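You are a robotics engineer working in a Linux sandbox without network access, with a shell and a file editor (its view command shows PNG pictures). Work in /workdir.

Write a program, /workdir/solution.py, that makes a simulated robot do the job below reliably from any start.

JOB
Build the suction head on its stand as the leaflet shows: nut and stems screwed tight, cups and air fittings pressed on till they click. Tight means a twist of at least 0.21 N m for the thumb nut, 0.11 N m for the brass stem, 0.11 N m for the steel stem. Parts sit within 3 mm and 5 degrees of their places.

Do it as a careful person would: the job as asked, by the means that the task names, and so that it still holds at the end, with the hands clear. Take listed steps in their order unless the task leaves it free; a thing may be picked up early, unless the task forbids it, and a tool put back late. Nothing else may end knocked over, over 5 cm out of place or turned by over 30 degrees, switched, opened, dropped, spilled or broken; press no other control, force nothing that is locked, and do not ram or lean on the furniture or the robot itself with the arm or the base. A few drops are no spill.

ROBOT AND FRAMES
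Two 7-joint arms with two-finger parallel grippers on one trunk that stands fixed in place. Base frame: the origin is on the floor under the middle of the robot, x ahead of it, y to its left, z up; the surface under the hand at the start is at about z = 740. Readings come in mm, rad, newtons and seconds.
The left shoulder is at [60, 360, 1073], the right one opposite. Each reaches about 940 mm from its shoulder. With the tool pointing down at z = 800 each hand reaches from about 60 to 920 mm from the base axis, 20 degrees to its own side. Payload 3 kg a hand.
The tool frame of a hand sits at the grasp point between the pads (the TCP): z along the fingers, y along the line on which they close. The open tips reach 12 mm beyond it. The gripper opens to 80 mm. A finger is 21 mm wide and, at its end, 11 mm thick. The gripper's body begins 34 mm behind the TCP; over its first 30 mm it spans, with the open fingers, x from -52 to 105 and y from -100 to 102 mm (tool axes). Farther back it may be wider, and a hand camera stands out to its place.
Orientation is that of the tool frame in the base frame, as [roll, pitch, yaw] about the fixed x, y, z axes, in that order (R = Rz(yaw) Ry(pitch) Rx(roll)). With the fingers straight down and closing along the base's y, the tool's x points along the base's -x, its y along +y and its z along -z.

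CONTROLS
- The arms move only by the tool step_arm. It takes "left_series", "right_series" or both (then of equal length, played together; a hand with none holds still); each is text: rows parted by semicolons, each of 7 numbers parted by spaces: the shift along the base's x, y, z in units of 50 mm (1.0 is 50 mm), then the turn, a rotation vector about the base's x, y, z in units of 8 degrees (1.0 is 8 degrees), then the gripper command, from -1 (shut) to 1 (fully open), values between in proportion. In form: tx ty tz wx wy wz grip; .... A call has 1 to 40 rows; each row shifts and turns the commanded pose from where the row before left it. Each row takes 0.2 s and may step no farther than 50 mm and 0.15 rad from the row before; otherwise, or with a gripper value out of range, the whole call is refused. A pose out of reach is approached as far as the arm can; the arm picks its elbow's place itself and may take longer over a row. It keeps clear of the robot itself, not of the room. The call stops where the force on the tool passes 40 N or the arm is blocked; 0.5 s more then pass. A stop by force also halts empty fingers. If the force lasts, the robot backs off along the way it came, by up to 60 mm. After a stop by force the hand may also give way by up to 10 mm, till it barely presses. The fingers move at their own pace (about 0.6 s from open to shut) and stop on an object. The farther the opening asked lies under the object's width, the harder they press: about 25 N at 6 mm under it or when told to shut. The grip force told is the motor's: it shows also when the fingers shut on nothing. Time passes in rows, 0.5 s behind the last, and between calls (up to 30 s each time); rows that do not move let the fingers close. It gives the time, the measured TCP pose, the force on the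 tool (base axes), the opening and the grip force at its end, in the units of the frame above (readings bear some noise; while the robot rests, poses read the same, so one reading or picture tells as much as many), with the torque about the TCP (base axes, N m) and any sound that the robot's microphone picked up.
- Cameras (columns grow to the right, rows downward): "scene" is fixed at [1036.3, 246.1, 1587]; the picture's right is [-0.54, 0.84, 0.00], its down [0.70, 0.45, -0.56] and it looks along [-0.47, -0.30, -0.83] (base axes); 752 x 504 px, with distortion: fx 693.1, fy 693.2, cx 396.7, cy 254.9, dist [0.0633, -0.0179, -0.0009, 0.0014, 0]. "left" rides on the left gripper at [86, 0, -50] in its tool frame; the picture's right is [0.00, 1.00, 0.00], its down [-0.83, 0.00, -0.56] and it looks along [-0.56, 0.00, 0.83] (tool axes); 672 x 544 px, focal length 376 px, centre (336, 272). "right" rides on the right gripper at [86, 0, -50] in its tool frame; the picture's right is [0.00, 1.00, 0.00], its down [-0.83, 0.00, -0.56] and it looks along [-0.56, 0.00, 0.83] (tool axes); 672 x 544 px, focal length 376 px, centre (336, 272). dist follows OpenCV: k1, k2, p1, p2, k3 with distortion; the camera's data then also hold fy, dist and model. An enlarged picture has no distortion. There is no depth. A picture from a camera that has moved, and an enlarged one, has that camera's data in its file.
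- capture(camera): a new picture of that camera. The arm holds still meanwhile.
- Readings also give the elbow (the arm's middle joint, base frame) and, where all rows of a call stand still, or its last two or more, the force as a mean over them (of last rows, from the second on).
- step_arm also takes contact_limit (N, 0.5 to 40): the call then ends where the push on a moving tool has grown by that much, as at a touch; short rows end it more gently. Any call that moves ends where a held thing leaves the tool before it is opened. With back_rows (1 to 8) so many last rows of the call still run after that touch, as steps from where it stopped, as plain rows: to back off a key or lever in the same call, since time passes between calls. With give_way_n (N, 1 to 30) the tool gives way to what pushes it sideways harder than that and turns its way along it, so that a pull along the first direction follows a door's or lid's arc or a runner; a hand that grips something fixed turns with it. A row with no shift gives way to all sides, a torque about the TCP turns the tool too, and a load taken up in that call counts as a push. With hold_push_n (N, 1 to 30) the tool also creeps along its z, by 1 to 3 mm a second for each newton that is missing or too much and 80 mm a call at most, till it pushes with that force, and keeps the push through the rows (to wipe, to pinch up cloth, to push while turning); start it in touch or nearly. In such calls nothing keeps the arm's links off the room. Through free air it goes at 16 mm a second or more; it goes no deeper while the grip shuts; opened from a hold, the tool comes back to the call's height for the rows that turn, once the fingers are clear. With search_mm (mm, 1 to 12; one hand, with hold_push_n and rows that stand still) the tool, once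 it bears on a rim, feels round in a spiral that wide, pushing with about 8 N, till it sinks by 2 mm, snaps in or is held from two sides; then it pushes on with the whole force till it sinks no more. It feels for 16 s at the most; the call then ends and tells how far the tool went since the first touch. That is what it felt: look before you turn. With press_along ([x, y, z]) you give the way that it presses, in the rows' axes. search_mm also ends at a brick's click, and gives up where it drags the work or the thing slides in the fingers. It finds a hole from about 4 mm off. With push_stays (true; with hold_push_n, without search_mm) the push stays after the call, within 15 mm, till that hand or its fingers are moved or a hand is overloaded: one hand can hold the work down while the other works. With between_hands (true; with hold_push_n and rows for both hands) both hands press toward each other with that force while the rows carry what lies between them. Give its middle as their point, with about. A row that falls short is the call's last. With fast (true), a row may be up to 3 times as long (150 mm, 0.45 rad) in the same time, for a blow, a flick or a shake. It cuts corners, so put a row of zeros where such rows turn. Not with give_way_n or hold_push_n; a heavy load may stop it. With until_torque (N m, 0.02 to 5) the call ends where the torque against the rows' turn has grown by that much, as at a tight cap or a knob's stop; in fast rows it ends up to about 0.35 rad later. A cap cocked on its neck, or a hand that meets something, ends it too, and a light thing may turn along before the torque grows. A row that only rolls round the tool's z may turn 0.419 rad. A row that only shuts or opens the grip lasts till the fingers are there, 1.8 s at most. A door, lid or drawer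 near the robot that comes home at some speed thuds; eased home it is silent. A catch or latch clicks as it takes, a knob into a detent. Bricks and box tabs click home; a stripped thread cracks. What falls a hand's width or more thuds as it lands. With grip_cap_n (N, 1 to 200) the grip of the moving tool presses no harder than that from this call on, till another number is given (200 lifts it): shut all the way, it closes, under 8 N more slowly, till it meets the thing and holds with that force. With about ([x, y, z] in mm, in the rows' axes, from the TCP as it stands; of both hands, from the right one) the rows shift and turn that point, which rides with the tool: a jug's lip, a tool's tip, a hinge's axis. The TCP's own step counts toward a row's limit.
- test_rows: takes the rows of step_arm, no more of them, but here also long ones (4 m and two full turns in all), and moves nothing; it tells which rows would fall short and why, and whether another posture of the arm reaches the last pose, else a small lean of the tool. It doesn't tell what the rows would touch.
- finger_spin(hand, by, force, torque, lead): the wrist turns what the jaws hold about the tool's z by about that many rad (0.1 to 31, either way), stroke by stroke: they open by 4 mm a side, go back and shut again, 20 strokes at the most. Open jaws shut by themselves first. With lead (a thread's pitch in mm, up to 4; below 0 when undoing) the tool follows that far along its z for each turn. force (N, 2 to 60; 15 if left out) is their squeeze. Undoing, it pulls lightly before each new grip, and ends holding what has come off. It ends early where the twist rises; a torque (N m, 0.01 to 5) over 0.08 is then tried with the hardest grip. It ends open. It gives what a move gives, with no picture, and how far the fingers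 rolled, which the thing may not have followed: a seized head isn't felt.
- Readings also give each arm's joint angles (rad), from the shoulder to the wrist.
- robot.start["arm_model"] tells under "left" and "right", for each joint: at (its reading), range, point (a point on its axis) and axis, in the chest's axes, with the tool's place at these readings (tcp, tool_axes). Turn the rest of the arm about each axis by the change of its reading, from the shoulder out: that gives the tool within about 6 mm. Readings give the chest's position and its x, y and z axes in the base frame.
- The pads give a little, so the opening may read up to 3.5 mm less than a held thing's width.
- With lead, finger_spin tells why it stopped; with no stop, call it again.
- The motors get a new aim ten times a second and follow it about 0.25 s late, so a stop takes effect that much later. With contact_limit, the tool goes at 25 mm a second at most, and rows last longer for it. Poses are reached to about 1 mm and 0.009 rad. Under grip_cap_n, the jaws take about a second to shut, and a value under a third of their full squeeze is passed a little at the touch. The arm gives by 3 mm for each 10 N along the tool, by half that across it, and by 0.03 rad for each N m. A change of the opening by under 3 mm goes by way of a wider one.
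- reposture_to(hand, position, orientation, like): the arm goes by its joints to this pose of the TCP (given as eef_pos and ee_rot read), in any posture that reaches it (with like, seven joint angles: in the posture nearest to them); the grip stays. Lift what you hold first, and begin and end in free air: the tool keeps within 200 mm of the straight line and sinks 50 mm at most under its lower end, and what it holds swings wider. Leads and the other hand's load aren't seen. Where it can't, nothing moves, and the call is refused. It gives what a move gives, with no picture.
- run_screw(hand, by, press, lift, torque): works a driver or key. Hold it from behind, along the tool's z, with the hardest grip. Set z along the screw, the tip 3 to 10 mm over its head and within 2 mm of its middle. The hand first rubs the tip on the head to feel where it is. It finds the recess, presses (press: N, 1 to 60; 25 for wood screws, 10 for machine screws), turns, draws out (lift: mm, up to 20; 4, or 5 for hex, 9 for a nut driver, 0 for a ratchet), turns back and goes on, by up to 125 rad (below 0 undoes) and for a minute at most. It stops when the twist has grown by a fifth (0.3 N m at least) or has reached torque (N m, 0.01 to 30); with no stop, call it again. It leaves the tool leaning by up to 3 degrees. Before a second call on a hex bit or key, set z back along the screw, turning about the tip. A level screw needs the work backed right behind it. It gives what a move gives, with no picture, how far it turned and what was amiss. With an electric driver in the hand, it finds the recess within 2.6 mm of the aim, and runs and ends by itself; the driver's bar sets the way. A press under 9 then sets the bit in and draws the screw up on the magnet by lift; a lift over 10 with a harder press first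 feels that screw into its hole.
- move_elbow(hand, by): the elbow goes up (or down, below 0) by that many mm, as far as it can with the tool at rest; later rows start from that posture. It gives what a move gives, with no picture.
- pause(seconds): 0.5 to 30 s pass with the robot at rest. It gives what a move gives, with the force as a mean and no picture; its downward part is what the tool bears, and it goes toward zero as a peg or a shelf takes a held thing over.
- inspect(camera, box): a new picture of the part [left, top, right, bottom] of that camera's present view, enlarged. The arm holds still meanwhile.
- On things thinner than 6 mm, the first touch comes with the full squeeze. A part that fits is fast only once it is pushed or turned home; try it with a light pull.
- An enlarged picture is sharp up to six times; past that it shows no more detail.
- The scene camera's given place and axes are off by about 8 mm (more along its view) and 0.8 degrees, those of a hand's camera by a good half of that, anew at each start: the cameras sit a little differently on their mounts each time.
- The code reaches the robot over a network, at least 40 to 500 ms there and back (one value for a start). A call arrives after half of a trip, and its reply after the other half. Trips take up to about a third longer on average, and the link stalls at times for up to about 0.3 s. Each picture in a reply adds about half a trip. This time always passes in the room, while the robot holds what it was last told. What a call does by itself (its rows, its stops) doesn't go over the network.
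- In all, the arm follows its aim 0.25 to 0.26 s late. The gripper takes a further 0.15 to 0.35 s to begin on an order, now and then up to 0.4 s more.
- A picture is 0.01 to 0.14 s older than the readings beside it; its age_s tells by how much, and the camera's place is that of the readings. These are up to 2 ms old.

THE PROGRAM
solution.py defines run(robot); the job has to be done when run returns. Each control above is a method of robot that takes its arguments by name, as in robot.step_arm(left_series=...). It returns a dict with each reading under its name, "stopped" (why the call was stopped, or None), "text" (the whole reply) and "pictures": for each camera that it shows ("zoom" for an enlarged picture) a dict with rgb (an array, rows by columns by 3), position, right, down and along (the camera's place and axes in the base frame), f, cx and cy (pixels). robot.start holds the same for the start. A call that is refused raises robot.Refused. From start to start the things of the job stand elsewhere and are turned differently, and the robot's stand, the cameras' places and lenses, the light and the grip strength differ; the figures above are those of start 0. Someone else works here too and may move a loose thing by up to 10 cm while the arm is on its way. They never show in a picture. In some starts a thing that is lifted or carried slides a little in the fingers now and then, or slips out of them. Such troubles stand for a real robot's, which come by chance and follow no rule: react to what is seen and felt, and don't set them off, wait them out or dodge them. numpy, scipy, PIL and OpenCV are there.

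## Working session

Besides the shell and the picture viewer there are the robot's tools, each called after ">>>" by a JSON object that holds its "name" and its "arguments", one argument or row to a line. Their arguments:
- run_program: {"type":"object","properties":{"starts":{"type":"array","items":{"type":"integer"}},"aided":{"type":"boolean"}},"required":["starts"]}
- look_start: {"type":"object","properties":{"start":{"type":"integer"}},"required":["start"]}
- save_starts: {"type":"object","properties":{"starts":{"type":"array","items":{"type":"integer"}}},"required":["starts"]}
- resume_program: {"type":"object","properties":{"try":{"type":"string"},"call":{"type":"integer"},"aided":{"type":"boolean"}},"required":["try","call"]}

Start 0 reads:
time_s: 0.0
left_eef_pos: [591.6, 215.7, 1038.5]
left_ee_rot: [-3.142, 0.0, 3.142]
left_contact_force: [0.8, 0.1, 0.2]
left_moment: [-0.01, 0.04, -0.01]
left_gripper_width: 80.1
left_finger_force: 0.0
left_joint angles: [0.18, 0.042, 0.086, 2.105, -0.003, 0.995, 0.267]
left_elbow: [153.8, 334.3, 1387.2]
right_eef_pos: [598.4, -341.4, 1045.9]
right_ee_rot: [3.141, 0.0, -3.141]
right_contact_force: [-0.2, 0.0, 0.2]
right_moment: [0.01, 0.02, 0.02]
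right_gripper_width: 80.5
right_finger_force: 0.0
right_joint angles: [0.056, 0.0, -0.021, 2.138, 0.0, 1.005, 0.035]
right_elbow: [138.6, -360.4, 1388.8]
chest position: [-0.0, 0.1, 1072.8]
chest axes: [[1.0, -0.0002, 0.0], [0.0002, 1.0, 0.0], [0.0, 0.0, 1.0]]
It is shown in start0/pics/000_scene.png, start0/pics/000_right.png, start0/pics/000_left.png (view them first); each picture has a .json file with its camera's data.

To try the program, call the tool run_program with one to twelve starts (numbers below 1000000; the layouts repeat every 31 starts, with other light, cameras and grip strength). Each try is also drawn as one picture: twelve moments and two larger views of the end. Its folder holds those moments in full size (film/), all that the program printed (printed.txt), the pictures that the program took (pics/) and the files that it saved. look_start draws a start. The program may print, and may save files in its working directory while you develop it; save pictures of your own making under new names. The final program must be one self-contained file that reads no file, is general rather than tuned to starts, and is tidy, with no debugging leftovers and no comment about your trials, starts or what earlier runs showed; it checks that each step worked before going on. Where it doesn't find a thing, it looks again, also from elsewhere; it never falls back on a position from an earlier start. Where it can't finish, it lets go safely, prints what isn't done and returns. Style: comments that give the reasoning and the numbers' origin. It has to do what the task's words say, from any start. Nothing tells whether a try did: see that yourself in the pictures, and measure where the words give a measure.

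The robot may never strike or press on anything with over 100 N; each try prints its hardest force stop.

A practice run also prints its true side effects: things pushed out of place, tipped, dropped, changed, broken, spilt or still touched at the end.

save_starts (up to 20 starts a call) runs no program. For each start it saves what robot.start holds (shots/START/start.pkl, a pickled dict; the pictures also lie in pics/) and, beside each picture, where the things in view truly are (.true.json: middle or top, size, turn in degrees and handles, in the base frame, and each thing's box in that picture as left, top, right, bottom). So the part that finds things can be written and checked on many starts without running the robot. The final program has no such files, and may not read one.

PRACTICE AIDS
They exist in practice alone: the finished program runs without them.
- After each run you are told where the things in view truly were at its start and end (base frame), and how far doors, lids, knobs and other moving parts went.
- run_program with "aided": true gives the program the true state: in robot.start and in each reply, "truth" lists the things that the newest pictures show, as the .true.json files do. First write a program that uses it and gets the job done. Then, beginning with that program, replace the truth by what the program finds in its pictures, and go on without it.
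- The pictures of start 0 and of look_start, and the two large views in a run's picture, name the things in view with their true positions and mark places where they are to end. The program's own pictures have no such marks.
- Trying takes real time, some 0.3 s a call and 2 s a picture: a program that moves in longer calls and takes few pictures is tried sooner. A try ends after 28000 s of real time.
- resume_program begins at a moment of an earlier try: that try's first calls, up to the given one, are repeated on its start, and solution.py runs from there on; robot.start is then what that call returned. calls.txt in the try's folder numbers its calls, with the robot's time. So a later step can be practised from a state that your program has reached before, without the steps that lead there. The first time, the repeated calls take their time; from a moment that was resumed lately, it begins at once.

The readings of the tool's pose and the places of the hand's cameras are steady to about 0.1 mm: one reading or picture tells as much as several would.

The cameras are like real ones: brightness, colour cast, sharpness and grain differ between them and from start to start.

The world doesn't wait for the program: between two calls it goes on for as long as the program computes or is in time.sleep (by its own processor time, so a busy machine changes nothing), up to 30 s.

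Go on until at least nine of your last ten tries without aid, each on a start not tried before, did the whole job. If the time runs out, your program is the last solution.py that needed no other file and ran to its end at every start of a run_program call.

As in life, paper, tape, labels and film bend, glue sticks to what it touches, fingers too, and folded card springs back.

```bash
cd /workdir; ls -laR . | head -50; cat start0/pics/*.json; nproc; free -g; python3 -c "import cv2, scipy, numpy; print(cv2.__version__, scipy.__version__, numpy.__version__)"
```

```text
.:
total 16
drwxr-xr-x  4 agent agent 4096 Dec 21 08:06 .
drwxr-xr-x 22 root  root  4096 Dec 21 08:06 ..
drwxr-xr-x  2 agent agent 4096 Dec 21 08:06 pics
drwxr-xr-x  3 agent agent 4096 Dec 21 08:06 start0

./pics:
total 8
drwxr-xr-x 2 agent agent 4096 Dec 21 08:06 .
drwxr-xr-x 4 agent agent 4096 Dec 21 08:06 ..

./start0:
total 12
drwxr-xr-x 3 agent agent 4096 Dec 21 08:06 .
drwxr-xr-x 4 agent agent 4096 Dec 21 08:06 ..
drwxr-xr-x 2 agent agent 4096 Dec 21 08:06 pics

./start0/pics:
total 1360
drwxr-xr-x 2 agent agent   4096 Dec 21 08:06 .
drwxr-xr-x 3 agent agent   4096 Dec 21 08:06 ..
-rw-r--r-- 1 agent agent    194 Jan  1  1970 000_left.json
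-rw-r--r-- 1 agent agent 404997 Jan  1  1970 000_left.png
-rw-r--r-- 1 agent agent    194 Jan  1  1970 000_right.json
-rw-r--r-- 1 agent agent 445381 Jan  1  1970 000_right.png
-rw-r--r-- 1 agent agent    276 Jan  1  1970 000_scene.json
-rw-r--r-- 1 agent agent 516853 Jan  1  1970 000_scene.png
{"position": [505.8, 216.1, 1089.3], "right": [-0.0004, 1.0, -0.0001], "down": [0.8266, 0.0003, 0.5628], "along": [0.5628, 0.0001, -0.8266], "f": 375.6, "cx": 336.0, "cy": 272.0, "age_s": 0.039}{"position": [512.2, -341.4, 1095.8], "right": [-0.0003, 1.0, -0.0001], "down": [0.8265, 0.0003, 0.5628], "along": [0.5628, 0.0001, -0.8265], "f": 375.6, "cx": 336.0, "cy": 272.0, "age_s": 0.04}{"position": [1036.3, 246.1, 1587.0], "right": [-0.5412, 0.8409, 0.0], "down": [0.6959, 0.4478, -0.5615], "along": [-0.4721, -0.3039, -0.8275], "f": 693.1, "cx": 396.7, "cy": 254.9, "fy": 693.2, "dist": [0.0633, -0.0179, -0.0009, 0.0014, 0], "model": "radial", "age_s": 0.107}2
               total        used        free      shared  buff/cache   available
Mem:               3           0           3           0           0           3
Swap:              0           0           0
4.12.0 1.16.1 2.3.5
```

View /workdir/start0/pics/000_scene.png

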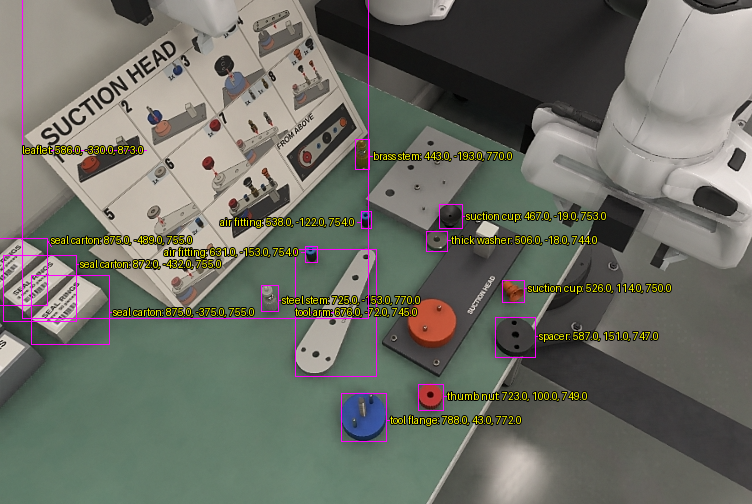

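View /workdir/start0/pics/000_left.png

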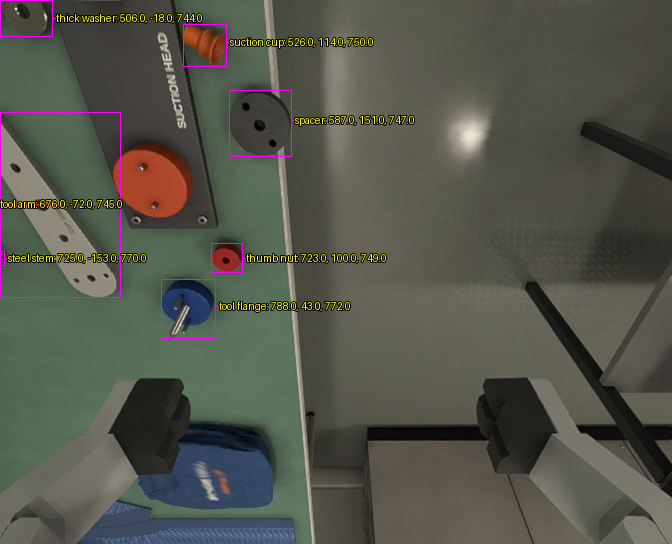

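View /workdir/start0/pics/000_right.png

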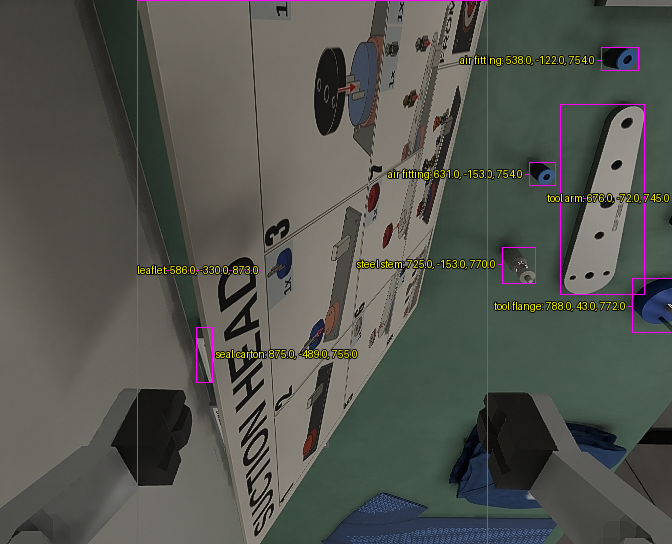

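>>> {"name": "save_starts", "arguments": {
  "starts": [0,1,2,3,4,5,6,7,8,9,10,11,12,13,14,15,16,17,18,19]
}}

```text
shots/0: start.pkl, pics/000_scene.true.json, pics/000_right.true.json, pics/000_left.true.json
shots/1: start.pkl, pics/000_scene.true.json, pics/000_right.true.json, pics/000_left.true.json
shots/2: start.pkl, pics/000_scene.true.json, pics/000_right.true.json, pics/000_left.true.json
shots/3: start.pkl, pics/000_scene.true.json, pics/000_right.true.json, pics/000_left.true.json
shots/4: start.pkl, pics/000_scene.true.json, pics/000_right.true.json, pics/000_left.true.json
shots/5: start.pkl, pics/000_scene.true.json, pics/000_right.true.json, pics/000_left.true.json
shots/6: start.pkl, pics/000_scene.true.json, pics/000_right.true.json, pics/000_left.true.json
shots/7: start.pkl, pics/000_scene.true.json, pics/000_right.true.json, pics/000_left.true.json
shots/8: start.pkl, pics/000_scene.true.json, pics/000_right.true.json, pics/000_left.true.json
shots/9: start.pkl, pics/000_scene.true.json, pics/000_right.true.json, pics/000_left.true.json
shots/10: start.pkl, pics/000_scene.true.json, pics/000_right.true.json, pics/000_left.true.json
shots/11: start.pkl, pics/000_scene.true.json, pics/000_right.true.json, pics/000_left.true.json
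shots/12: start.pkl, pics/000_scene.true.json, pics/000_right.true.json, pics/000_left.true.json
shots/13: start.pkl, pics/000_scene.true.json, pics/000_right.true.json, pics/000_left.true.json
shots/14: start.pkl, pics/000_scene.true.json, pics/000_right.true.json, pics/000_left.true.json
shots/15: start.pkl, pics/000_scene.true.json, pics/000_right.true.json, pics/000_left.true.json
shots/16: start.pkl, pics/000_scene.true.json, pics/000_right.true.json, pics/000_left.true.json
shots/17: start.pkl, pics/000_scene.true.json, pics/000_right.true.json, pics/000_left.true.json
shots/18: start.pkl, pics/000_scene.true.json, pics/000_right.true.json, pics/000_left.true.json
shots/19: start.pkl, pics/000_scene.true.json, pics/000_right.true.json, pics/000_left.true.json
```

>>> {"name": "save_starts", "arguments": {
  "starts": [20,21,22,23,24,25,26,27,28,29,30]
}}

```text
shots/20: start.pkl, pics/000_scene.true.json, pics/000_right.true.json, pics/000_left.true.json
shots/21: start.pkl, pics/000_scene.true.json, pics/000_right.true.json, pics/000_left.true.json
shots/22: start.pkl, pics/000_scene.true.json, pics/000_right.true.json, pics/000_left.true.json
shots/23: start.pkl, pics/000_scene.true.json, pics/000_right.true.json, pics/000_left.true.json
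shots/24: start.pkl, pics/000_scene.true.json, pics/000_right.true.json, pics/000_left.true.json
shots/25: start.pkl, pics/000_scene.true.json, pics/000_right.true.json, pics/000_left.true.json
shots/26: start.pkl, pics/000_scene.true.json, pics/000_right.true.json, pics/000_left.true.json
shots/27: start.pkl, pics/000_scene.true.json, pics/000_right.true.json, pics/000_left.true.json
shots/28: start.pkl, pics/000_scene.true.json, pics/000_right.true.json, pics/000_left.true.json
shots/29: start.pkl, pics/000_scene.true.json, pics/000_right.true.json, pics/000_left.true.json
shots/30: start.pkl, pics/000_scene.true.json, pics/000_right.true.json, pics/000_left.true.json
```

```bash
cd /workdir; ls -R shots/0; cat shots/0/pics/000_scene.true.json; python3 -c "
import pickle
s=pickle.load(open('shots/0/start.pkl','rb'))
for k,v in s.items():
    if k=='pictures':
        for c,p in v.items(): print(c,{a:(b if a!='rgb' else b.shape) for a,b in p.items()})
    else: print(k,repr(v))
"
```

```text
shots/0:
pics
start.pkl

shots/0/pics:
000_left.json
000_left.png
000_left.true.json
000_right.json
000_right.png
000_right.true.json
000_scene.json
000_scene.png
000_scene.true.json
{"time_s": 0.0, "things": [{"name": "tool flange", "centre": [788.0, 43.0, 772.0], "size": [56.0, 56.0, 64.0], "yaw": -90.0, "tilt": 0, "foot_top_z": [740.0, 804.0], "box": [341, 393, 386, 441]}, {"name": "spacer", "centre": [587.0, 151.0, 747.0], "size": [52.0, 52.0, 14.0], "yaw": -57.0, "tilt": 0, "foot_top_z": [740.0, 754.0], "box": [495, 317, 535, 357]}, {"name": "tool arm", "centre": [676.0, -72.0, 745.0], "size": [207.0, 54.0, 10.0], "yaw": -169.0, "tilt": 0, "foot_top_z": [740.0, 750.0], "box": [295, 249, 376, 376]}, {"name": "thick washer", "centre": [506.0, -18.0, 744.0], "size": [32.0, 32.0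, 8.0], "yaw": -169.0, "tilt": 0, "foot_top_z": [740.0, 748.0], "box": [426, 231, 447, 251]}, {"name": "brass stem", "centre": [443.0, -193.0, 770.0], "size": [22.0, 22.0, 60.0], "yaw": 26.0, "tilt": 0, "foot_top_z": [740.0, 800.0], "box": [355, 139, 369, 169]}, {"name": "suction cup", "centre": [467.0, -19.0, 753.0], "size": [34.0, 34.0, 26.0], "yaw": 136.0, "tilt": 0, "foot_top_z": [740.0, 765.0], "box": [439, 204, 462, 228]}, {"name": "steel stem", "centre": [725.0, -153.0, 770.0], "size": [18.0, 18.0, 60.0], "yaw": -26.0, "tilt": 0, "foot_top_z": [740.0, 800.0], "box": [261, 285, 278, 311]}, {"name": "suction cup", "centre": [526.0, 114.0, 750.0], "size": [24.0, 24.0, 26.0], "yaw": 151.0, "tilt": 80, "foot_top_z": [733.0, 767.0], "box": [502, 280, 524, 302]}, {"name": "air fitting", "centre": [538.0, -122.0, 754.0], "size": [14.0, 14.0, 29.0], "yaw": -27.0, "tilt": 0, "foot_top_z": [740.0, 769.0], "box": [361, 211, 371, 228]}, {"name": "air fitting", "centre": [631.0, -153.0, 754.0], "size": [14.0, 14.0, 29.0], "yaw": -75.0, "tilt": 0, "foot_top_z": [740.0, 769.0], "box": [305, 246, 317, 262]}, {"name": "thumb nut", "centre": [723.0, 100.0, 749.0], "size": [30.0, 30.0, 19.0], "yaw": -161.0, "tilt": 0, "foot_top_z": [740.0, 759.0], "box": [418, 384, 443, 410]}, {"name": "leaflet", "centre": [586.0, -330.0, 873.0], "size": [420.0, 193.0, 265.0], "yaw": 177.0, "tilt": 0, "foot_top_z": [740.0, 1005.0], "box": [22, -14, 368, 318]}, {"name": "seal carton", "centre": [875.0, -375.0, 755.0], "size": [80.0, 45.0, 30.0], "yaw": -178.0, "tilt": 0, "foot_top_z": [740.0, 770.0], "box": [31, 275, 109, 344]}, {"name": "seal carton", "centre": [872.0, -432.0, 755.0], "size": [80.0, 45.0, 30.0], "yaw": 177.0, "tilt": 0, "foot_top_z": [740.0, 770.0], "box": [3, 255, 76, 321]}, {"name":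 "seal carton", "centre": [875.0, -489.0, 755.0], "size": [80.0, 45.0, 30.0], "yaw": -179.0, "tilt": 0, "foot_top_z": [740.0, 770.0], "box": [-2, 238, 47, 305]}]}stopped None
text 'time_s: 0.0\nleft_eef_pos: [591.6, 215.7, 1038.5]\nleft_ee_rot: [-3.142, 0.0, 3.142]\nleft_contact_force: [0.8, 0.1, 0.2]\nleft_moment: [-0.01, 0.04, -0.01]\nleft_gripper_width: 80.1\nleft_finger_force: 0.0\nleft_joint angles: [0.18, 0.042, 0.086, 2.105, -0.003, 0.995, 0.267]\nleft_elbow: [153.8, 334.3, 1387.2]\nright_eef_pos: [598.4, -341.4, 1045.9]\nright_ee_rot: [3.141, 0.0, -3.141]\nright_contact_force: [-0.2, 0.0, 0.2]\nright_moment: [0.01, 0.02, 0.02]\nright_gripper_width: 80.5\nright_finger_force: 0.0\nright_joint angles: [0.056, 0.0, -0.021, 2.138, 0.0, 1.005, 0.035]\nright_elbow: [138.6, -360.4, 1388.8]\nchest position: [-0.0, 0.1, 1072.8]\nchest axes: [[1.0, -0.0002, 0.0], [0.0002, 1.0, 0.0], [0.0, 0.0, 1.0]]'
time_s 0.0
left_eef_pos [591.6, 215.7, 1038.5]
left_ee_rot [-3.142, 0.0, 3.142]
left_contact_force [0.8, 0.1, 0.2]
left_moment [-0.01, 0.04, -0.01]
left_gripper_width 80.1
left_finger_force 0.0
left_joint angles [0.18, 0.042, 0.086, 2.105, -0.003, 0.995, 0.267]
left_elbow [153.8, 334.3, 1387.2]
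right_eef_pos [598.4, -341.4, 1045.9]
right_ee_rot [3.141, 0.0, -3.141]
right_contact_force [-0.2, 0.0, 0.2]
right_moment [0.01, 0.02, 0.02]
right_gripper_width 80.5
right_finger_force 0.0
right_joint angles [0.056, 0.0, -0.021, 2.138, 0.0, 1.005, 0.035]
right_elbow [138.6, -360.4, 1388.8]
chest position [-0.0, 0.1, 1072.8]
chest axes [[1.0, -0.0002, 0.0], [0.0002, 1.0, 0.0], [0.0, 0.0, 1.0]]
scene {'position': array([1036.3,  246.1, 1587. ]), 'right': array([-0.5412,  0.8409,  0.    ]), 'down': array([ 0.6959,  0.4478, -0.5615]), 'along': array([-0.4721, -0.3039, -0.8275]), 'f': 693.1, 'cx': 396.7, 'cy': 254.9, 'fy': 693.2, 'dist': array([ 0.0633, -0.0179, -0.0009,  0.0014,  0.    ]), 'model': 'radial', 'age_s': 0.107, 'rgb': (504, 752, 3)}
right {'position': array([ 512.2, -341.4, 1095.8]), 'right': array([-3.e-04,  1.e+00, -1.e-04]), 'down': array([8.265e-01, 3.000e-04, 5.628e-01]), 'along': array([ 5.628e-01,  1.000e-04, -8.265e-01]), 'f': 375.6, 'cx': 336.0, 'cy': 272.0, 'age_s': 0.04, 'rgb': (544, 672, 3)}
left {'position': array([ 505.8,  216.1, 1089.3]), 'right': array([-4.e-04,  1.e+00, -1.e-04]), 'down': array([8.266e-01, 3.000e-04, 5.628e-01]), 'along': array([ 5.628e-01,  1.000e-04, -8.266e-01]), 'f': 375.6, 'cx': 336.0, 'cy': 272.0, 'age_s': 0.039, 'rgb': (544, 672, 3)}
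arm_model {'left': {'at': [0.18047, 0.04189, 0.085, 2.10434, -0.00419, 0.99554, 0.26773], 'range': [[-2.86234, 2.86234], [-1.72788, 1.72788], [-2.86234, 2.86234], [0.10472, 3.03687], [-2.86234, 2.86234], [-0.57596, 3.12414], [-3.64774, 2.07694]], 'point': [[60.0, 360.0, 0.0], [60.0, 360.0, 0.0], [73.0, 357.6, 315.7], [152.6, 336.0, 312.3], [506.7, 239.2, 172.6], [506.7, 239.2, 172.6], [591.5, 215.9, 65.6]], 'axis': [[0.0, 0.0, -1.0], [0.1795, 0.9838, 0.0], [-0.0413, 0.0075, -0.9991], [0.2623, 0.965, -0.0036], [-0.8091, 0.222, 0.5441], [0.2646, 0.9644, 0.0], [0.0, 0.0, 1.0]], 'slides': [False, False, False, False, False, False, False], 'tcp': [591.5, 215.9, -34.4], 'tool_axes': [[-1.0, 0.0001, 0.0], [0.0001, 1.0, 0.0], [0.0, 0.0, -1.0]]}, 'right': {'at': [0.05533, -0.0007, -0.02077, 2.13733, 0.0, 1.00496, 0.03473], 'range': [[-2.86234, 2.86234], [-1.72788, 1.72788], [-2.86234, 2.86234], [0.10472, 3.03687], [-2.86234, 2.86234], [-0.57596, 3.12414], [-3.64774, 2.07694]], 'point': [[60.0, -360.0, 0.0], [60.0, -360.0, 0.0], [59.8, -360.0, 316.0], [142.3, -357.2, 316.1], [510.4, -344.5, 179.8], [510.4, -344.5, 179.8], [598.4, -341.5, 72.8]], 'axis': [[0.0, 0.0, 1.0], [-0.0553, 0.9985, 0.0], [-0.0006, 0.0, 1.0], [-0.0344, 0.9994, 0.0], [0.8436, 0.0291, -0.5362], [-0.0345, 0.9994, 0.0], [0.0, 0.0, -1.0]], 'slides': [False, False, False, False, False, False, False], 'tcp': [598.3, -341.5, -27.2], 'tool_axes': [[-1.0, 0.0003, 0.0], [0.0003, 1.0, 0.0], [0.0, 0.0, -1.0]]}}
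```

```bash
cd /workdir; mkdir -p v; cat > mont.py <<'E'
import sys,cv2,numpy as np
def mont(files,out,cols=2,scale=1.0,labels=None):
    ims=[]
    for i,f in enumerate(files):
        im=cv2.imread(f) if isinstance(f,str) else f.copy()
        if scale!=1: im=cv2.resize(im,None,fx=scale,fy=scale,interpolation=cv2.INTER_AREA if scale<1 else cv2.INTER_CUBIC)
        lab=labels[i] if labels else (f[-34:] if isinstance(f,str) else str(i))
        cv2.putText(im,str(lab),(4,14),0,0.45,(0,255,255),1)
        ims.append(im)
    h=max(i.shape[0] for i in ims);w=max(i.shape[1] for i in ims)
    rows=(len(ims)+cols-1)//cols
    M=np.zeros((rows*h,cols*w,3),np.uint8)
    for k,i in enumerate(ims): M[k//cols*h:k//cols*h+i.shape[0],k%cols*w:k%cols*w+i.shape[1]]=i
    cv2.imwrite(out,M)
if __name__=='__main__':
    mont(sys.argv[4:],sys.argv[1],int(sys.argv[2]),float(sys.argv[3]))
E
python3 mont.py v/a.png 2 1 shots/{0,1,2,3,4,5}/pics/000_scene.png
python3 mont.py v/b.png 2 1 shots/{6,7,8,9,10,11}/pics/000_scene.png
python3 - <<'E'
import json,pickle
for s in range(31):
    t={}
    T=json.load(open(f'shots/{s}/pics/000_scene.true.json'))['things']
    st=pickle.load(open(f'shots/{s}/start.pkl','rb'))
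    print(s,st['left_eef_pos'],st['right_eef_pos'],st['pictures']['scene']['position'],st['chest position'])
    print('   ',' | '.join(f"{x['name'][:9]} {x['centre'][0]:.0f},{x['centre'][1]:.0f},{x['foot_top_z'][0]:.0f}"+(f" T{x['tilt']}" if x['tilt'] else '')+(f" y{x['yaw']:.0f}" if x['name'] in('leaflet','tool arm') else '') for x in T if x['name']!='seal carton'))
E
```

```text
0 [591.6, 215.7, 1038.5] [598.4, -341.4, 1045.9] [1036.3  246.1 1587. ] [-0.0, 0.1, 1072.8]
    tool flan 788,43,740 | spacer 587,151,740 | tool arm 676,-72,740 y-169 | thick was 506,-18,740 | brass ste 443,-193,740 | suction c 467,-19,740 | steel ste 725,-153,740 | suction c 526,114,733 T80 | air fitti 538,-122,740 | air fitti 631,-153,740 | thumb nut 723,100,740 | leaflet 586,-330,740 y177
1 [566.7, 241.2, 1036.6] [595.7, -217.9, 1062.3] [1194.9  462.5 1347.1] [-0.0, 0.0, 1072.8]
    tool flan 883,70,740 | spacer 797,71,740 | tool arm 811,-84,740 y20 | thick was 627,-46,740 | brass ste 604,58,750 | suction c 634,-165,740 | steel ste 557,27,750 | suction c 491,-79,756 | air fitti 395,-178,740 | air fitti 358,130,740 | thumb nut 550,127,740 | leaflet 603,-352,740 y-169
2 [528.0, 218.8, 1052.5] [626.0, -192.4, 1005.0] [1167.8  601.2 1335.4] [-0.1, -0.1, 1073.0]
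    tool flan 630,126,740 | spacer 805,10,740 | tool arm 826,-137,740 y13 | thick was 893,75,740 | brass ste 620,-34,740 | suction c 452,49,740 | steel ste 523,120,740 | suction c 734,-163,750 | air fitti 368,-10,740 | air fitti 570,45,750 | thumb nut 437,105,740 | leaflet 590,-356,740 y-176
3 [511.0, 172.1, 1034.2] [562.4, -307.6, 1041.0] [1033.2  231.6 1592.4] [0.1, 0.1, 1072.9]
    tool flan 708,-50,740 | spacer 722,125,740 | tool arm 766,-134,740 y179 | thick was 779,41,740 | brass ste 345,-106,740 | suction c 464,-172,740 | steel ste 445,110,740 | suction c 615,-138,740 | air fitti 617,-26,740 | air fitti 379,-191,740 | thumb nut 854,-40,740 | leaflet 566,-320,740 y178
4 [495.5, 146.9, 1058.1] [445.0, -258.2, 1008.7] [1238.6  599.1 1803.3] [-0.1, 0.1, 1073.2]
    tool flan 776,47,740 | spacer 883,60,740 | tool arm 819,-158,740 y-12 | thick was 602,140,740 | brass ste 520,44,750 | suction c 681,-85,740 | steel ste 628,-186,740 | suction c 297,-60,740 | air fitti 603,-56,740 | air fitti 555,-73,740 | thumb nut 694,116,740 | leaflet 535,-353,740 y178
5 [469.1, 273.4, 1034.9] [503.4, -156.2, 1108.1] [ 646.4  732.5 1530. ] [0.1, 0.0, 1073.0]
    tool flan 507,186,740 | spacer 808,194,740 | tool arm 690,-52,740 y-136 | thick was 536,22,740 | brass ste 875,175,740 | suction c 603,257,740 | steel ste 622,43,740 | suction c 636,-44,740 | air fitti 423,-30,740 | thumb nut 696,79,740 | leaflet 788,-182,740 y-132
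6 [648.8, 219.4, 1004.9] [607.0, -314.8, 1037.6] [1273.7  272.  1369.5] [0.2, 0.2, 1072.9]
    tool flan 821,89,740 | spacer 561,-50,740 | tool arm 688,-130,740 y180 | thick was 503,121,740 | brass ste 669,-190,740 | suction c 693,-95,740 | steel ste 545,-161,736 T90 | suction c 414,31,740 | air fitti 290,-138,740 | air fitti 639,-59,740 | thumb nut 865,21,740 | leaflet 511,-327,740 y-179
7 [650.5, 193.2, 1029.4] [591.3, -332.7, 1016.3] [ -22.   225.7 1468.7] [-0.2, -0.1, 1072.9]
    tool flan 877,48,740 | spacer 601,-73,740 | tool arm 680,-157,740 y176 | thick was 780,160,740 | brass ste 558,8,746 T90 | suction c 426,-8,740 | steel ste 364,2,740 | suction c 711,-155,750 | air fitti 315,-125,740 | air fitti 384,-155,740 | thumb nut 741,59,740 | leaflet 550,-368,740 y-168
8 [447.1, 297.6, 1002.3] [634.4, -203.3, 1040.1] [  34.2 -128.3 1456.7] [0.1, -0.1, 1073.0]
    tool flan 824,74,740 | spacer 550,227,740 | tool arm 768,209,740 y-130 | thick was 752,-4,740 | brass ste 675,45,740 | suction c 698,190,740 | steel ste 569,-224,740 | suction c 624,239,740 | air fitti 628,-89,740 | air fitti 517,90,750 | thumb nut 671,316,740 | leaflet 848,-172,740 y-139
9 [493.7, 151.4, 1110.2] [483.0, -274.1, 1009.1] [1502.4  244.5 1762.3] [-0.0, 0.3, 1073.1]
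    tool flan 875,-33,740 | spacer 765,-115,740 | tool arm 659,-207,740 y-172 | thick was 759,-28,740 | brass ste 596,-82,740 | suction c 582,-149,740 | steel ste 443,15,750 | suction c 370,-165,756 | air fitti 456,78,740 | air fitti 325,-298,740 | thumb nut 740,35,740 | leaflet 577,-412,740 y166
10 [538.7, 184.1, 1080.2] [525.0, -317.7, 1075.5] [1167.4  356.4 1870.8] [0.0, -0.0, 1073.0]
    tool flan 774,-2,740 | spacer 869,-24,740 | tool arm 634,-166,740 y-1 | thick was 577,-99,740 | brass ste 476,-72,740 | suction c 581,6,739 T67 | steel ste 480,-224,740 | suction c 296,-124,740 | air fitti 350,-51,740 | air fitti 391,-219,740 | thumb nut 796,-93,740 | leaflet 542,-389,740 y170
11 [634.5, 185.1, 1048.7] [478.1, -195.7, 1109.5] [1129.9  347.3 1555.9] [0.0, 0.0, 1073.2]
    tool flan 762,43,740 | spacer 881,-44,740 | tool arm 696,-121,740 y3 | thick was 671,84,740 | brass ste 772,-187,740 | suction c 702,-75,740 | steel ste 576,39,750 | suction c 640,-106,750 | air fitti 412,66,740 | air fitti 536,-184,740 | thumb nut 697,-206,740 | leaflet 538,-389,740 y176
12 [495.2, 175.9, 1050.2] [550.8, -259.4, 1019.0] [ 742.9  495.5 1582.1] [0.1, -0.2, 1073.0]
    tool flan 673,-34,740 | spacer 790,109,740 | tool arm 836,-27,740 y-129 | thick was 821,191,740 | brass ste 603,161,738 T90 | suction c 795,-56,750 | steel ste 742,-2,740 | suction c 858,-19,750 | air fitti 653,-239,740 | air fitti 479,-204,740 | thumb nut 747,246,740 | leaflet 884,-276,740 y-130
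13 [559.2, 388.5, 1061.6] [542.0, -163.5, 1037.3] [ 859.6  617.6 1563.4] [0.0, -0.2, 1073.1]
    tool flan 791,293,740 | spacer 691,344,740 | tool arm 781,67,740 y-146 | thick was 672,-33,740 | brass ste 527,80,750 | suction c 627,56,740 | steel ste 443,39,750 | suction c 832,80,750 | air fitti 585,-196,740 | air fitti 445,-16,740 | thumb nut 657,257,740 | leaflet 802,-171,740 y-138
14 [654.2, 209.3, 1064.0] [487.4, -345.4, 1104.6] [1325.5   73.7 1415. ] [0.1, -0.0, 1073.1]
    tool flan 920,-162,740 | spacer 809,-260,740 | tool arm 709,-208,740 y-92 | thick was 543,-290,740 | brass ste 670,-53,750 | suction c 716,-218,750 | steel ste 446,-38,740 | suction c 423,-258,740 | air fitti 480,-281,740 | air fitti 570,-75,750 | thumb nut 784,31,740 | leaflet 662,-457,740 y-179
15 [583.1, 287.7, 1036.2] [535.9, -237.1, 1060.3] [ 319.   100.8 1717.9] [0.1, 0.1, 1072.8]
    tool flan 874,191,740 | spacer 636,71,740 | tool arm 785,51,740 y-120 | thick was 720,349,740 | brass ste 671,-69,740 | suction c 613,244,726 T67 | steel ste 403,-62,740 | suction c 458,-178,740 | air fitti 555,-214,740 | air fitti 426,-125,740 | thumb nut 382,50,740 | leaflet 833,-176,740 y-127
16 [509.3, 359.8, 1104.5] [597.9, -104.9, 1038.3] [ 930.2  601.1 1533.1] [0.0, -0.0, 1073.0]
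    tool flan 676,240,740 | spacer 741,359,740 | tool arm 730,112,740 y-156 | thick was 498,233,740 | brass ste 833,83,740 | suction c 629,19,740 | steel ste 417,9,740 | suction c 481,-31,740 | air fitti 642,-105,740 | air fitti 510,52,750 | thumb nut 836,266,740 | leaflet 824,-137,740 y-141
17 [555.8, 159.7, 1089.4] [539.7, -298.0, 1044.7] [1120.6  566.6 1352.7] [-0.0, 0.1, 1073.0]
    tool flan 801,4,740 | spacer 589,-117,740 | tool arm 759,-106,740 y-177 | thick was 728,-30,740 | brass ste 440,14,750 | suction c 688,-1,750 | steel ste 401,66,740 | suction c 521,-184,740 | air fitti 580,-194,740 | air fitti 576,-22,750 | thumb nut 472,-213,740 | leaflet 529,-415,740 y-172
18 [582.2, 231.0, 1010.6] [560.3, -299.8, 1031.5] [1233.6  118.2 1516.4] [-0.2, 0.2, 1073.0]
    tool flan 827,102,740 | spacer 793,-63,740 | tool arm 678,-170,740 y162 | thick was 630,-30,740 | brass ste 327,21,740 | suction c 723,-119,740 | steel ste 316,-122,740 | suction c 352,-189,740 | air fitti 477,-16,739 T90 | air fitti 538,-61,740 | thumb nut 692,133,740 | leaflet 537,-363,740 y174
19 [566.4, 269.2, 1080.6] [650.4, -210.5, 1023.1] [ 820.1  786.7 1347.1] [0.1, 0.1, 1073.0]
    tool flan 698,211,740 | spacer 828,190,740 | tool arm 814,-60,740 y-139 | thick was 770,-1,740 | brass ste 568,109,740 | suction c 711,58,740 | steel ste 589,40,750 | suction c 653,-32,740 | air fitti 640,-250,740 | air fitti 397,-104,740 | thumb nut 856,277,740 | leaflet 899,-259,740 y-135
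20 [639.0, 209.8, 1024.8] [520.4, -354.5, 1018.7] [ -60.5   43.  1392.7] [0.0, -0.0, 1073.2]
    tool flan 752,39,740 | spacer 845,-75,740 | tool arm 735,-202,740 y-170 | thick was 854,54,740 | brass ste 622,-103,740 | suction c 607,62,740 | steel ste 520,-3,750 | suction c 516,-146,740 | air fitti 420,-230,740 | air fitti 510,39,750 | thumb nut 535,-182,740 | leaflet 566,-399,740 y-172
21 [485.6, 230.8, 1004.2] [670.8, -137.9, 1008.4] [ 800.7  655.6 1564.1] [-0.0, -0.0, 1073.1]
    tool flan 780,172,740 | spacer 889,60,740 | tool arm 766,-38,740 y-90 | thick was 696,195,740 | brass ste 627,172,740 | suction c 586,-70,740 | steel ste 585,14,750 | suction c 749,6,750 | air fitti 409,-62,740 | air fitti 613,44,750 | thumb nut 818,300,740 | leaflet 888,-248,740 y-135
22 [623.6, 176.8, 1087.4] [608.5, -335.7, 1063.7] [1434.9  411.4 1660.6] [-0.0, 0.1, 1073.1]
    tool flan 637,79,740 | spacer 842,24,740 | tool arm 664,-133,740 y-51 | thick was 406,-254,740 | brass ste 548,-161,740 | suction c 363,-54,740 | steel ste 543,79,740 | suction c 624,-94,750 | air fitti 323,-254,740 | air fitti 489,-241,740 | thumb nut 744,64,740 | leaflet 590,-410,740 y-176
23 [507.1, 290.6, 1093.5] [526.4, -150.2, 1040.8] [ 745.1  832.4 1352.7] [0.1, 0.0, 1073.1]
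    tool flan 674,302,740 | spacer 786,284,740 | tool arm 807,178,740 y-134 | thick was 522,186,740 | brass ste 447,152,736 T90 | suction c 806,74,740 | steel ste 552,-219,740 | suction c 520,189,741 T80 | air fitti 578,42,740 | air fitti 668,-48,740 | thumb nut 708,224,740 | leaflet 816,-169,740 y-128
24 [524.0, 115.2, 1101.6] [567.8, -262.3, 1088.1] [1040.8  465.8 1543. ] [-0.1, 0.1, 1073.2]
    tool flan 764,23,740 | spacer 611,141,740 | tool arm 803,-126,740 y-3 | thick was 558,-86,740 | brass ste 542,70,750 | suction c 445,-111,756 | steel ste 550,-43,740 | suction c 711,-54,740 | air fitti 562,-189,740 | air fitti 611,-100,740 | thumb nut 690,-193,740 | leaflet 523,-358,740 y-178
25 [475.6, 274.2, 1082.2] [577.8, -193.6, 1054.1] [1063.5  632.  1378.9] [0.0, -0.1, 1073.0]
    tool flan 633,48,740 | spacer 789,340,740 | tool arm 721,1,740 y-125 | thick was 688,120,740 | brass ste 720,186,740 | suction c 498,-120,756 | steel ste 493,-30,740 | suction c 751,14,750 | air fitti 535,124,750 | air fitti 477,131,740 | thumb nut 795,190,740 | leaflet 842,-169,740 y-142
26 [463.9, 225.8, 1049.1] [557.4, -286.5, 1046.9] [1179.3  727.3 1658.9] [-0.1, 0.0, 1073.0]
    tool flan 861,-7,740 | spacer 750,15,740 | tool arm 702,-143,740 y173 | thick was 550,-164,740 | brass ste 581,-55,740 | suction c 597,110,729 T69 | steel ste 569,46,750 | suction c 373,-89,756 | air fitti 543,-46,740 | air fitti 343,94,740 | thumb nut 659,-50,740 | leaflet 577,-356,740 y-171
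27 [632.7, 199.1, 1103.9] [481.7, -249.5, 1029.1] [  22.1  107.8 1497.1] [-0.1, 0.0, 1073.1]
    tool flan 811,63,740 | spacer 854,-104,740 | tool arm 593,-209,740 y-165 | thick was 783,-152,740 | brass ste 722,-136,740 | suction c 427,-112,756 | steel ste 354,-18,740 | suction c 748,-5,740 | air fitti 374,23,740 | air fitti 608,-39,750 | thumb nut 762,-68,740 | leaflet 562,-376,740 y179
28 [576.2, 243.2, 1096.2] [643.4, -176.5, 1019.3] [ 164.1  573.8 1336.5] [-0.0, -0.1, 1072.9]
    tool flan 880,103,740 | spacer 839,15,740 | tool arm 670,-103,740 y159 | thick was 851,-65,740 | brass ste 463,56,750 | suction c 785,-98,740 | steel ste 524,-27,740 | suction c 479,-167,740 | air fitti 607,-14,740 | air fitti 435,-184,740 | thumb nut 755,108,740 | leaflet 591,-340,740 y176
29 [576.2, 253.6, 1078.3] [603.6, -159.2, 1105.1] [1131.8  611.8 1347.3] [0.1, -0.0, 1073.1]
    tool flan 847,-151,740 | spacer 878,56,740 | tool arm 671,-59,740 y-146 | thick was 359,66,740 | brass ste 495,26,750 | suction c 684,-12,740 T146 | steel ste 510,120,740 | suction c 616,-131,733 T80 | air fitti 416,126,740 | air fitti 529,-170,740 | thumb nut 607,121,740 | leaflet 565,-340,740 y-170
30 [539.0, 185.3, 1062.3] [531.0, -250.4, 1059.0] [1339.8  369.2 1335.9] [-0.1, 0.0, 1073.0]
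    tool flan 897,84,740 | spacer 722,125,740 | tool arm 729,-156,740 y-177 | thick was 650,130,740 | brass ste 660,-89,740 | suction c 772,125,740 | steel ste 601,-61,740 | suction c 568,51,750 | air fitti 392,115,740 | air fitti 593,122,740 | thumb nut 829,-28,740 | leaflet 613,-351,740 y171
```

View /workdir/v/a.png

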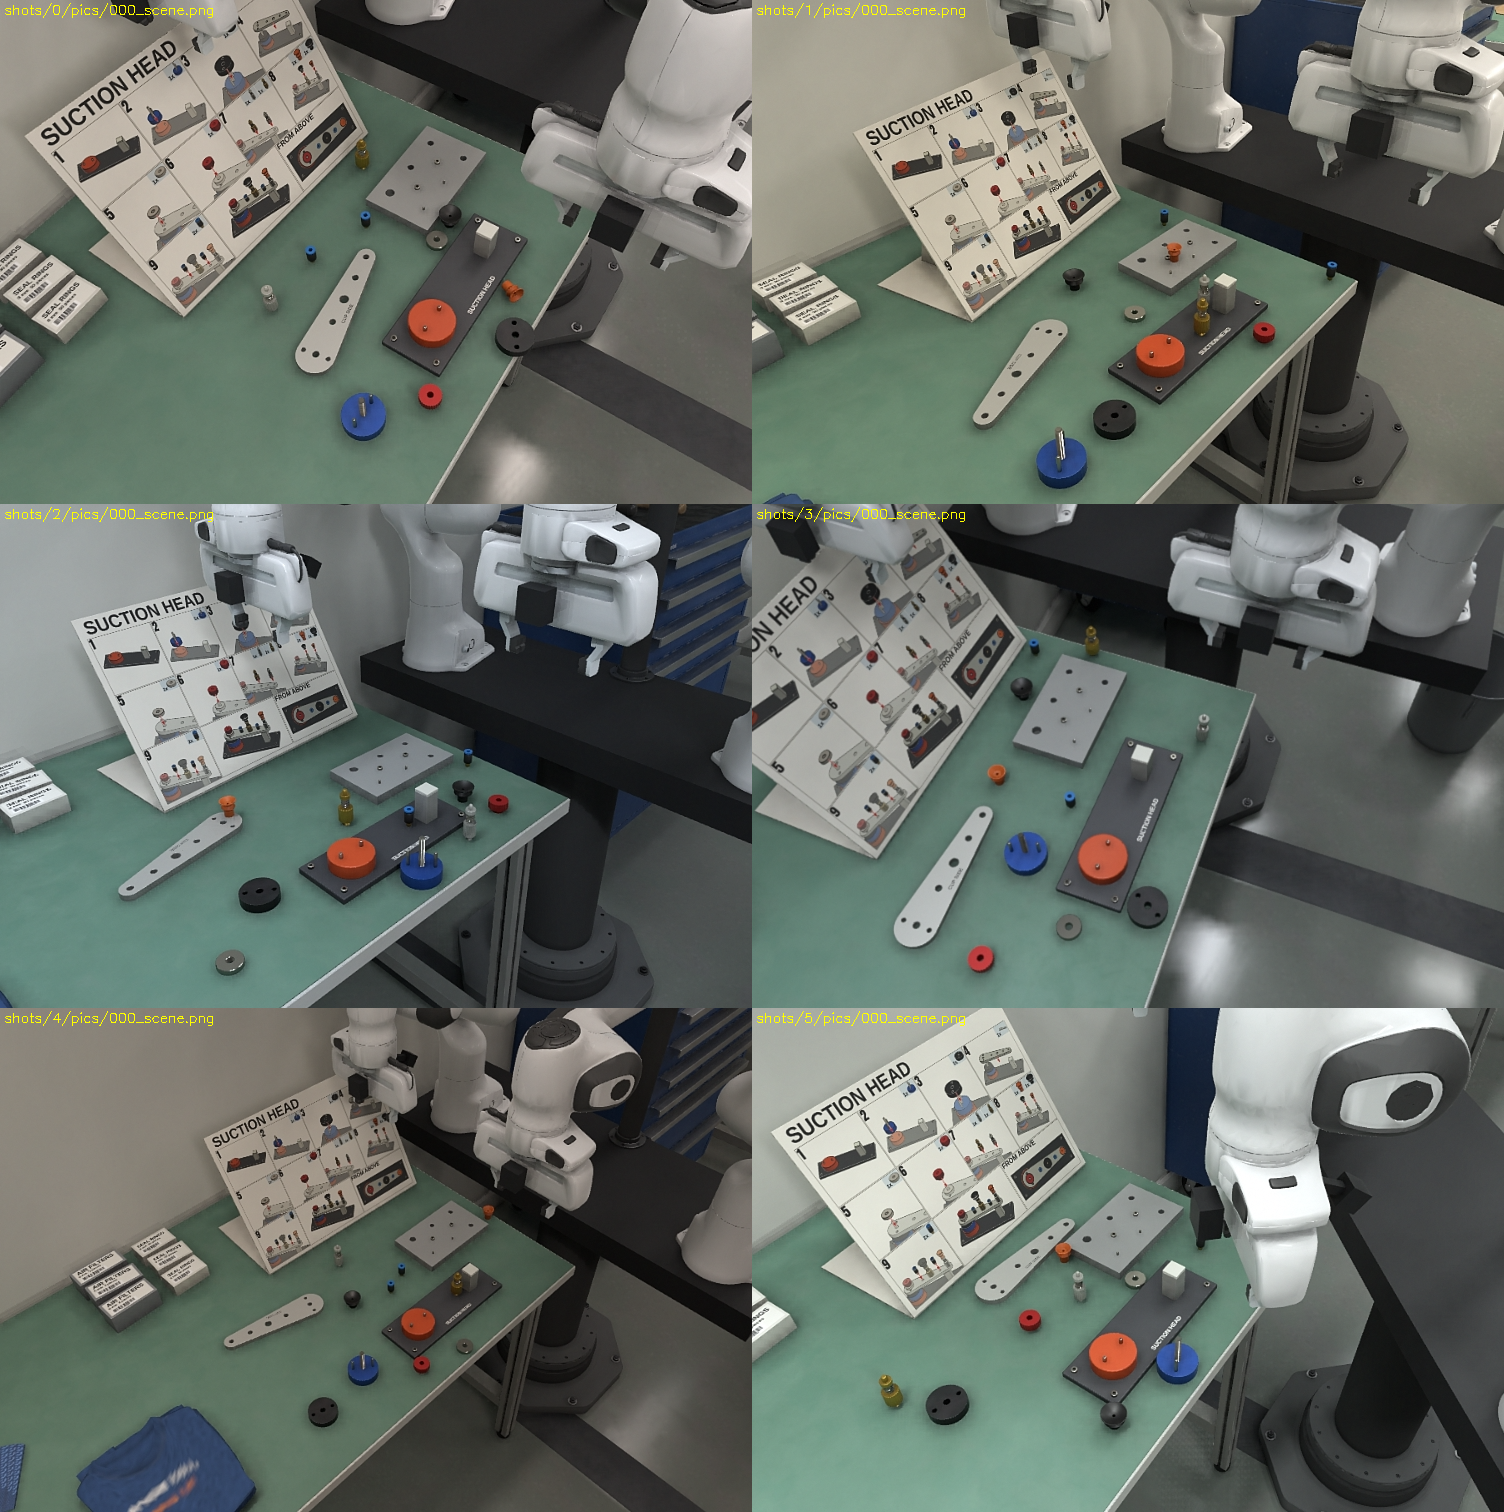

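```bash
cd /workdir; cat > solution.py <<'E'
import numpy as np, cv2
def run(robot):
    k=0
    for box in ([20,0,345,310],[25,110,150,220],[100,70,230,180],[170,20,300,130],[80,170,210,310],[130,120,260,220],[190,80,330,190],[170,160,280,250],[230,130,340,220],[310,160,480,290],[300,230,480,410]):
        r=robot.inspect(camera='scene',box=box)
        print(r['text'][:300]); print({a:(b if a!='rgb' else b.shape) for a,b in r['pictures']['zoom'].items()})
E
```

```text
(no output)
```

>>> {"name": "run_program", "arguments": {
  "starts": [5],
  "aided": true
}}

```text
start 5: the program ran to its end; ended at 4 s after 11 calls; force stops 0; side effects: none; picture: runs/003_start5/film.png
truly, at the start (base frame, mm): tool flange middle [507.0, 186.0, 772.0], turned -19.0 degrees; spacer middle [808.0, 194.0, 747.0], turned 125.0 degrees; tool arm middle [690.0, -52.0, 745.0], turned -136.0 degrees; thick washer middle [536.0, 22.0, 744.0], turned 151.0 degrees; brass stem middle [875.0, 175.0, 770.0], turned 96.0 degrees; suction cup middle [603.0, 257.0, 753.0], turned 24.0 degrees; steel stem middle [622.0, 43.0, 770.0], turned -57.0 degrees; suction cup middle [636.0, -44.0, 753.0], turned -89.0 degrees; air fitting middle [423.0, -30.0, 754.0], turned -3.0 degrees; thumb nut middle [696.0, 79.0, 749.0], turned 96.0 degrees; leaflet middle [788.0, -182.0, 873.0], turned -132.0 degrees
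truly, at the end (base frame, mm): tool flange middle [507.0, 186.0, 772.0], turned -19.0 degrees; spacer middle [808.0, 194.0, 747.0], turned 125.0 degrees; tool arm middle [690.0, -52.0, 745.0], turned -136.0 degrees; thick washer middle [536.0, 22.0, 744.0], turned 151.0 degrees; brass stem middle [875.0, 175.0, 770.0], turned 96.0 degrees; suction cup middle [603.0, 257.0, 753.0], turned 24.0 degrees; steel stem middle [622.0, 43.0, 770.0], turned -57.0 degrees; suction cup middle [636.0, -44.0, 753.0], turned -89.0 degrees; air fitting middle [423.0, -30.0, 754.0], turned -3.0 degrees; thumb nut middle [696.0, 79.0, 749.0], turned 96.0 degrees; leaflet middle [788.0, -182.0, 873.0], turned -132.0 degrees
188.8, 'cx': 1432.7, 'cy': 843.7, 'age_s': 0.119, 'rgb': (503, 752, 3)}
4.62 times; it has an f, cx and cy of its own
{'position': array([ 646.4,  732.5, 1530. ]), 'right': array([-0.9847,  0.174 ,  0.    ]), 'down': array([ 0.1231,  0.6969, -0.7065]), 'along': array([-0.1229, -0.6957, -0.7077]), 'f': 3201.0, 'cx': 1117.5, 'cy': 1075.5, 'age_s': 0.112, 'rgb': (503, 752, 3)}
3.61 times; it has an f, cx and cy of its own
{'position': array([ 646.4,  732.5, 1530. ]), 'right': array([-0.9847,  0.174 ,  0.    ]), 'down': array([ 0.1231,  0.6969, -0.7065]), 'along': array([-0.1229, -0.6957, -0.7077]), 'f': 2503.2, 'cx': 1277.6, 'cy': 304.8, 'age_s': 0.096, 'rgb': (503, 752, 3)}
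5.05 times; it has an f, cx and cy of its own
{'position': array([ 646.4,  732.5, 1530. ]), 'right': array([-0.9847,  0.174 ,  0.    ]), 'down': array([ 0.1231,  0.6969, -0.7065]), 'along': array([-0.1229, -0.6957, -0.7077]), 'f': 3499.5, 'cx': 1387.8, 'cy': 677.7, 'age_s': 0.109, 'rgb': (503, 752, 3)}
4.60 times; it has an f, cx and cy of its own
{'position': array([ 646.4,  732.5, 1530. ]), 'right': array([-0.9847,  0.174 ,  0.    ]), 'down': array([ 0.1231,  0.6969, -0.7065]), 'along': array([-0.1229, -0.6957, -0.7077]), 'f': 3186.4, 'cx': 1001.5, 'cy': 799.9, 'age_s': 0.106, 'rgb': (503, 752, 3)}
5.61 times; it has an f, cx and cy of its own
{'position': array([ 646.4,  732.5, 1530. ]), 'right': array([-0.9847,  0.174 ,  0.    ]), 'down': array([ 0.1231,  0.6969, -0.7065]), 'along': array([-0.1229, -0.6957, -0.7077]), 'f': 3888.0, 'cx': 1334.9, 'cy': 530.4, 'age_s': 0.113, 'rgb': (503, 752, 3)}
5.61 times; it has an f, cx and cy of its own
{'position': array([ 646.4,  732.5, 1530. ]), 'right': array([-0.9847,  0.174 ,  0.    ]), 'down': array([ 0.1231,  0.6969, -0.7065]), 'along': array([-0.1229, -0.6957, -0.7077]), 'f': 3888.0, 'cx': 1000.9, 'cy': 698.5, 'age_s': 0.087, 'rgb': (503, 752, 3)}
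3.88 times; it has an f, cx and cy of its own
{'position': array([ 646.4,  732.5, 1530. ]), 'right': array([-0.9847,  0.174 ,  0.    ]), 'down': array([ 0.1231,  0.6969, -0.7065]), 'along': array([-0.1229, -0.6957, -0.7077]), 'f': 2687.3, 'cx': 382.7, 'cy': 367.2, 'age_s': 0.094, 'rgb': (503, 752, 3)}
2.80 times; it has an f, cx and cy of its own
{'position': array([ 646.4,  732.5, 1530. ]), 'right': array([-0.9847,  0.174 ,  0.    ]), 'down': array([ 0.1231,  0.6969, -0.7065]), 'along': array([-0.1229, -0.6957, -0.7077]), 'f': 1943.1, 'cx': 394.8, 'cy': 69.8, 'age_s': 0.1, 'rgb': (503, 752, 3)}
```

```bash
cd /workdir; ls runs/003_start5 runs/003_start5/pics; cat runs/003_start5/calls.txt; python3 mont.py v/a.png 2 1 $(ls runs/003_start5/pics/*zoom.png | sed -n '2,9p')
```

```text
runs/003_start5:
calls.txt
film
film.png
pics
printed.txt
solution.py

runs/003_start5/pics:
000_left.json
000_left.png
000_right.json
000_right.png
000_scene.json
000_scene.png
001_zoom.json
001_zoom.png
002_zoom.json
002_zoom.png
003_zoom.json
003_zoom.png
004_zoom.json
004_zoom.png
005_zoom.json
005_zoom.png
006_zoom.json
006_zoom.png
007_zoom.json
007_zoom.png
008_zoom.json
008_zoom.png
009_zoom.json
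009_zoom.png
010_zoom.json
010_zoom.png
011_zoom.json
011_zoom.png
1 0.3 s inspect
2 0.6 s inspect
3 1.0 s inspect
4 1.4 s inspect
5 1.7 s inspect
6 2.1 s inspect
7 2.4 s inspect
8 2.8 s inspect
9 3.1 s inspect
10 3.4 s inspect
11 3.8 s inspect
```

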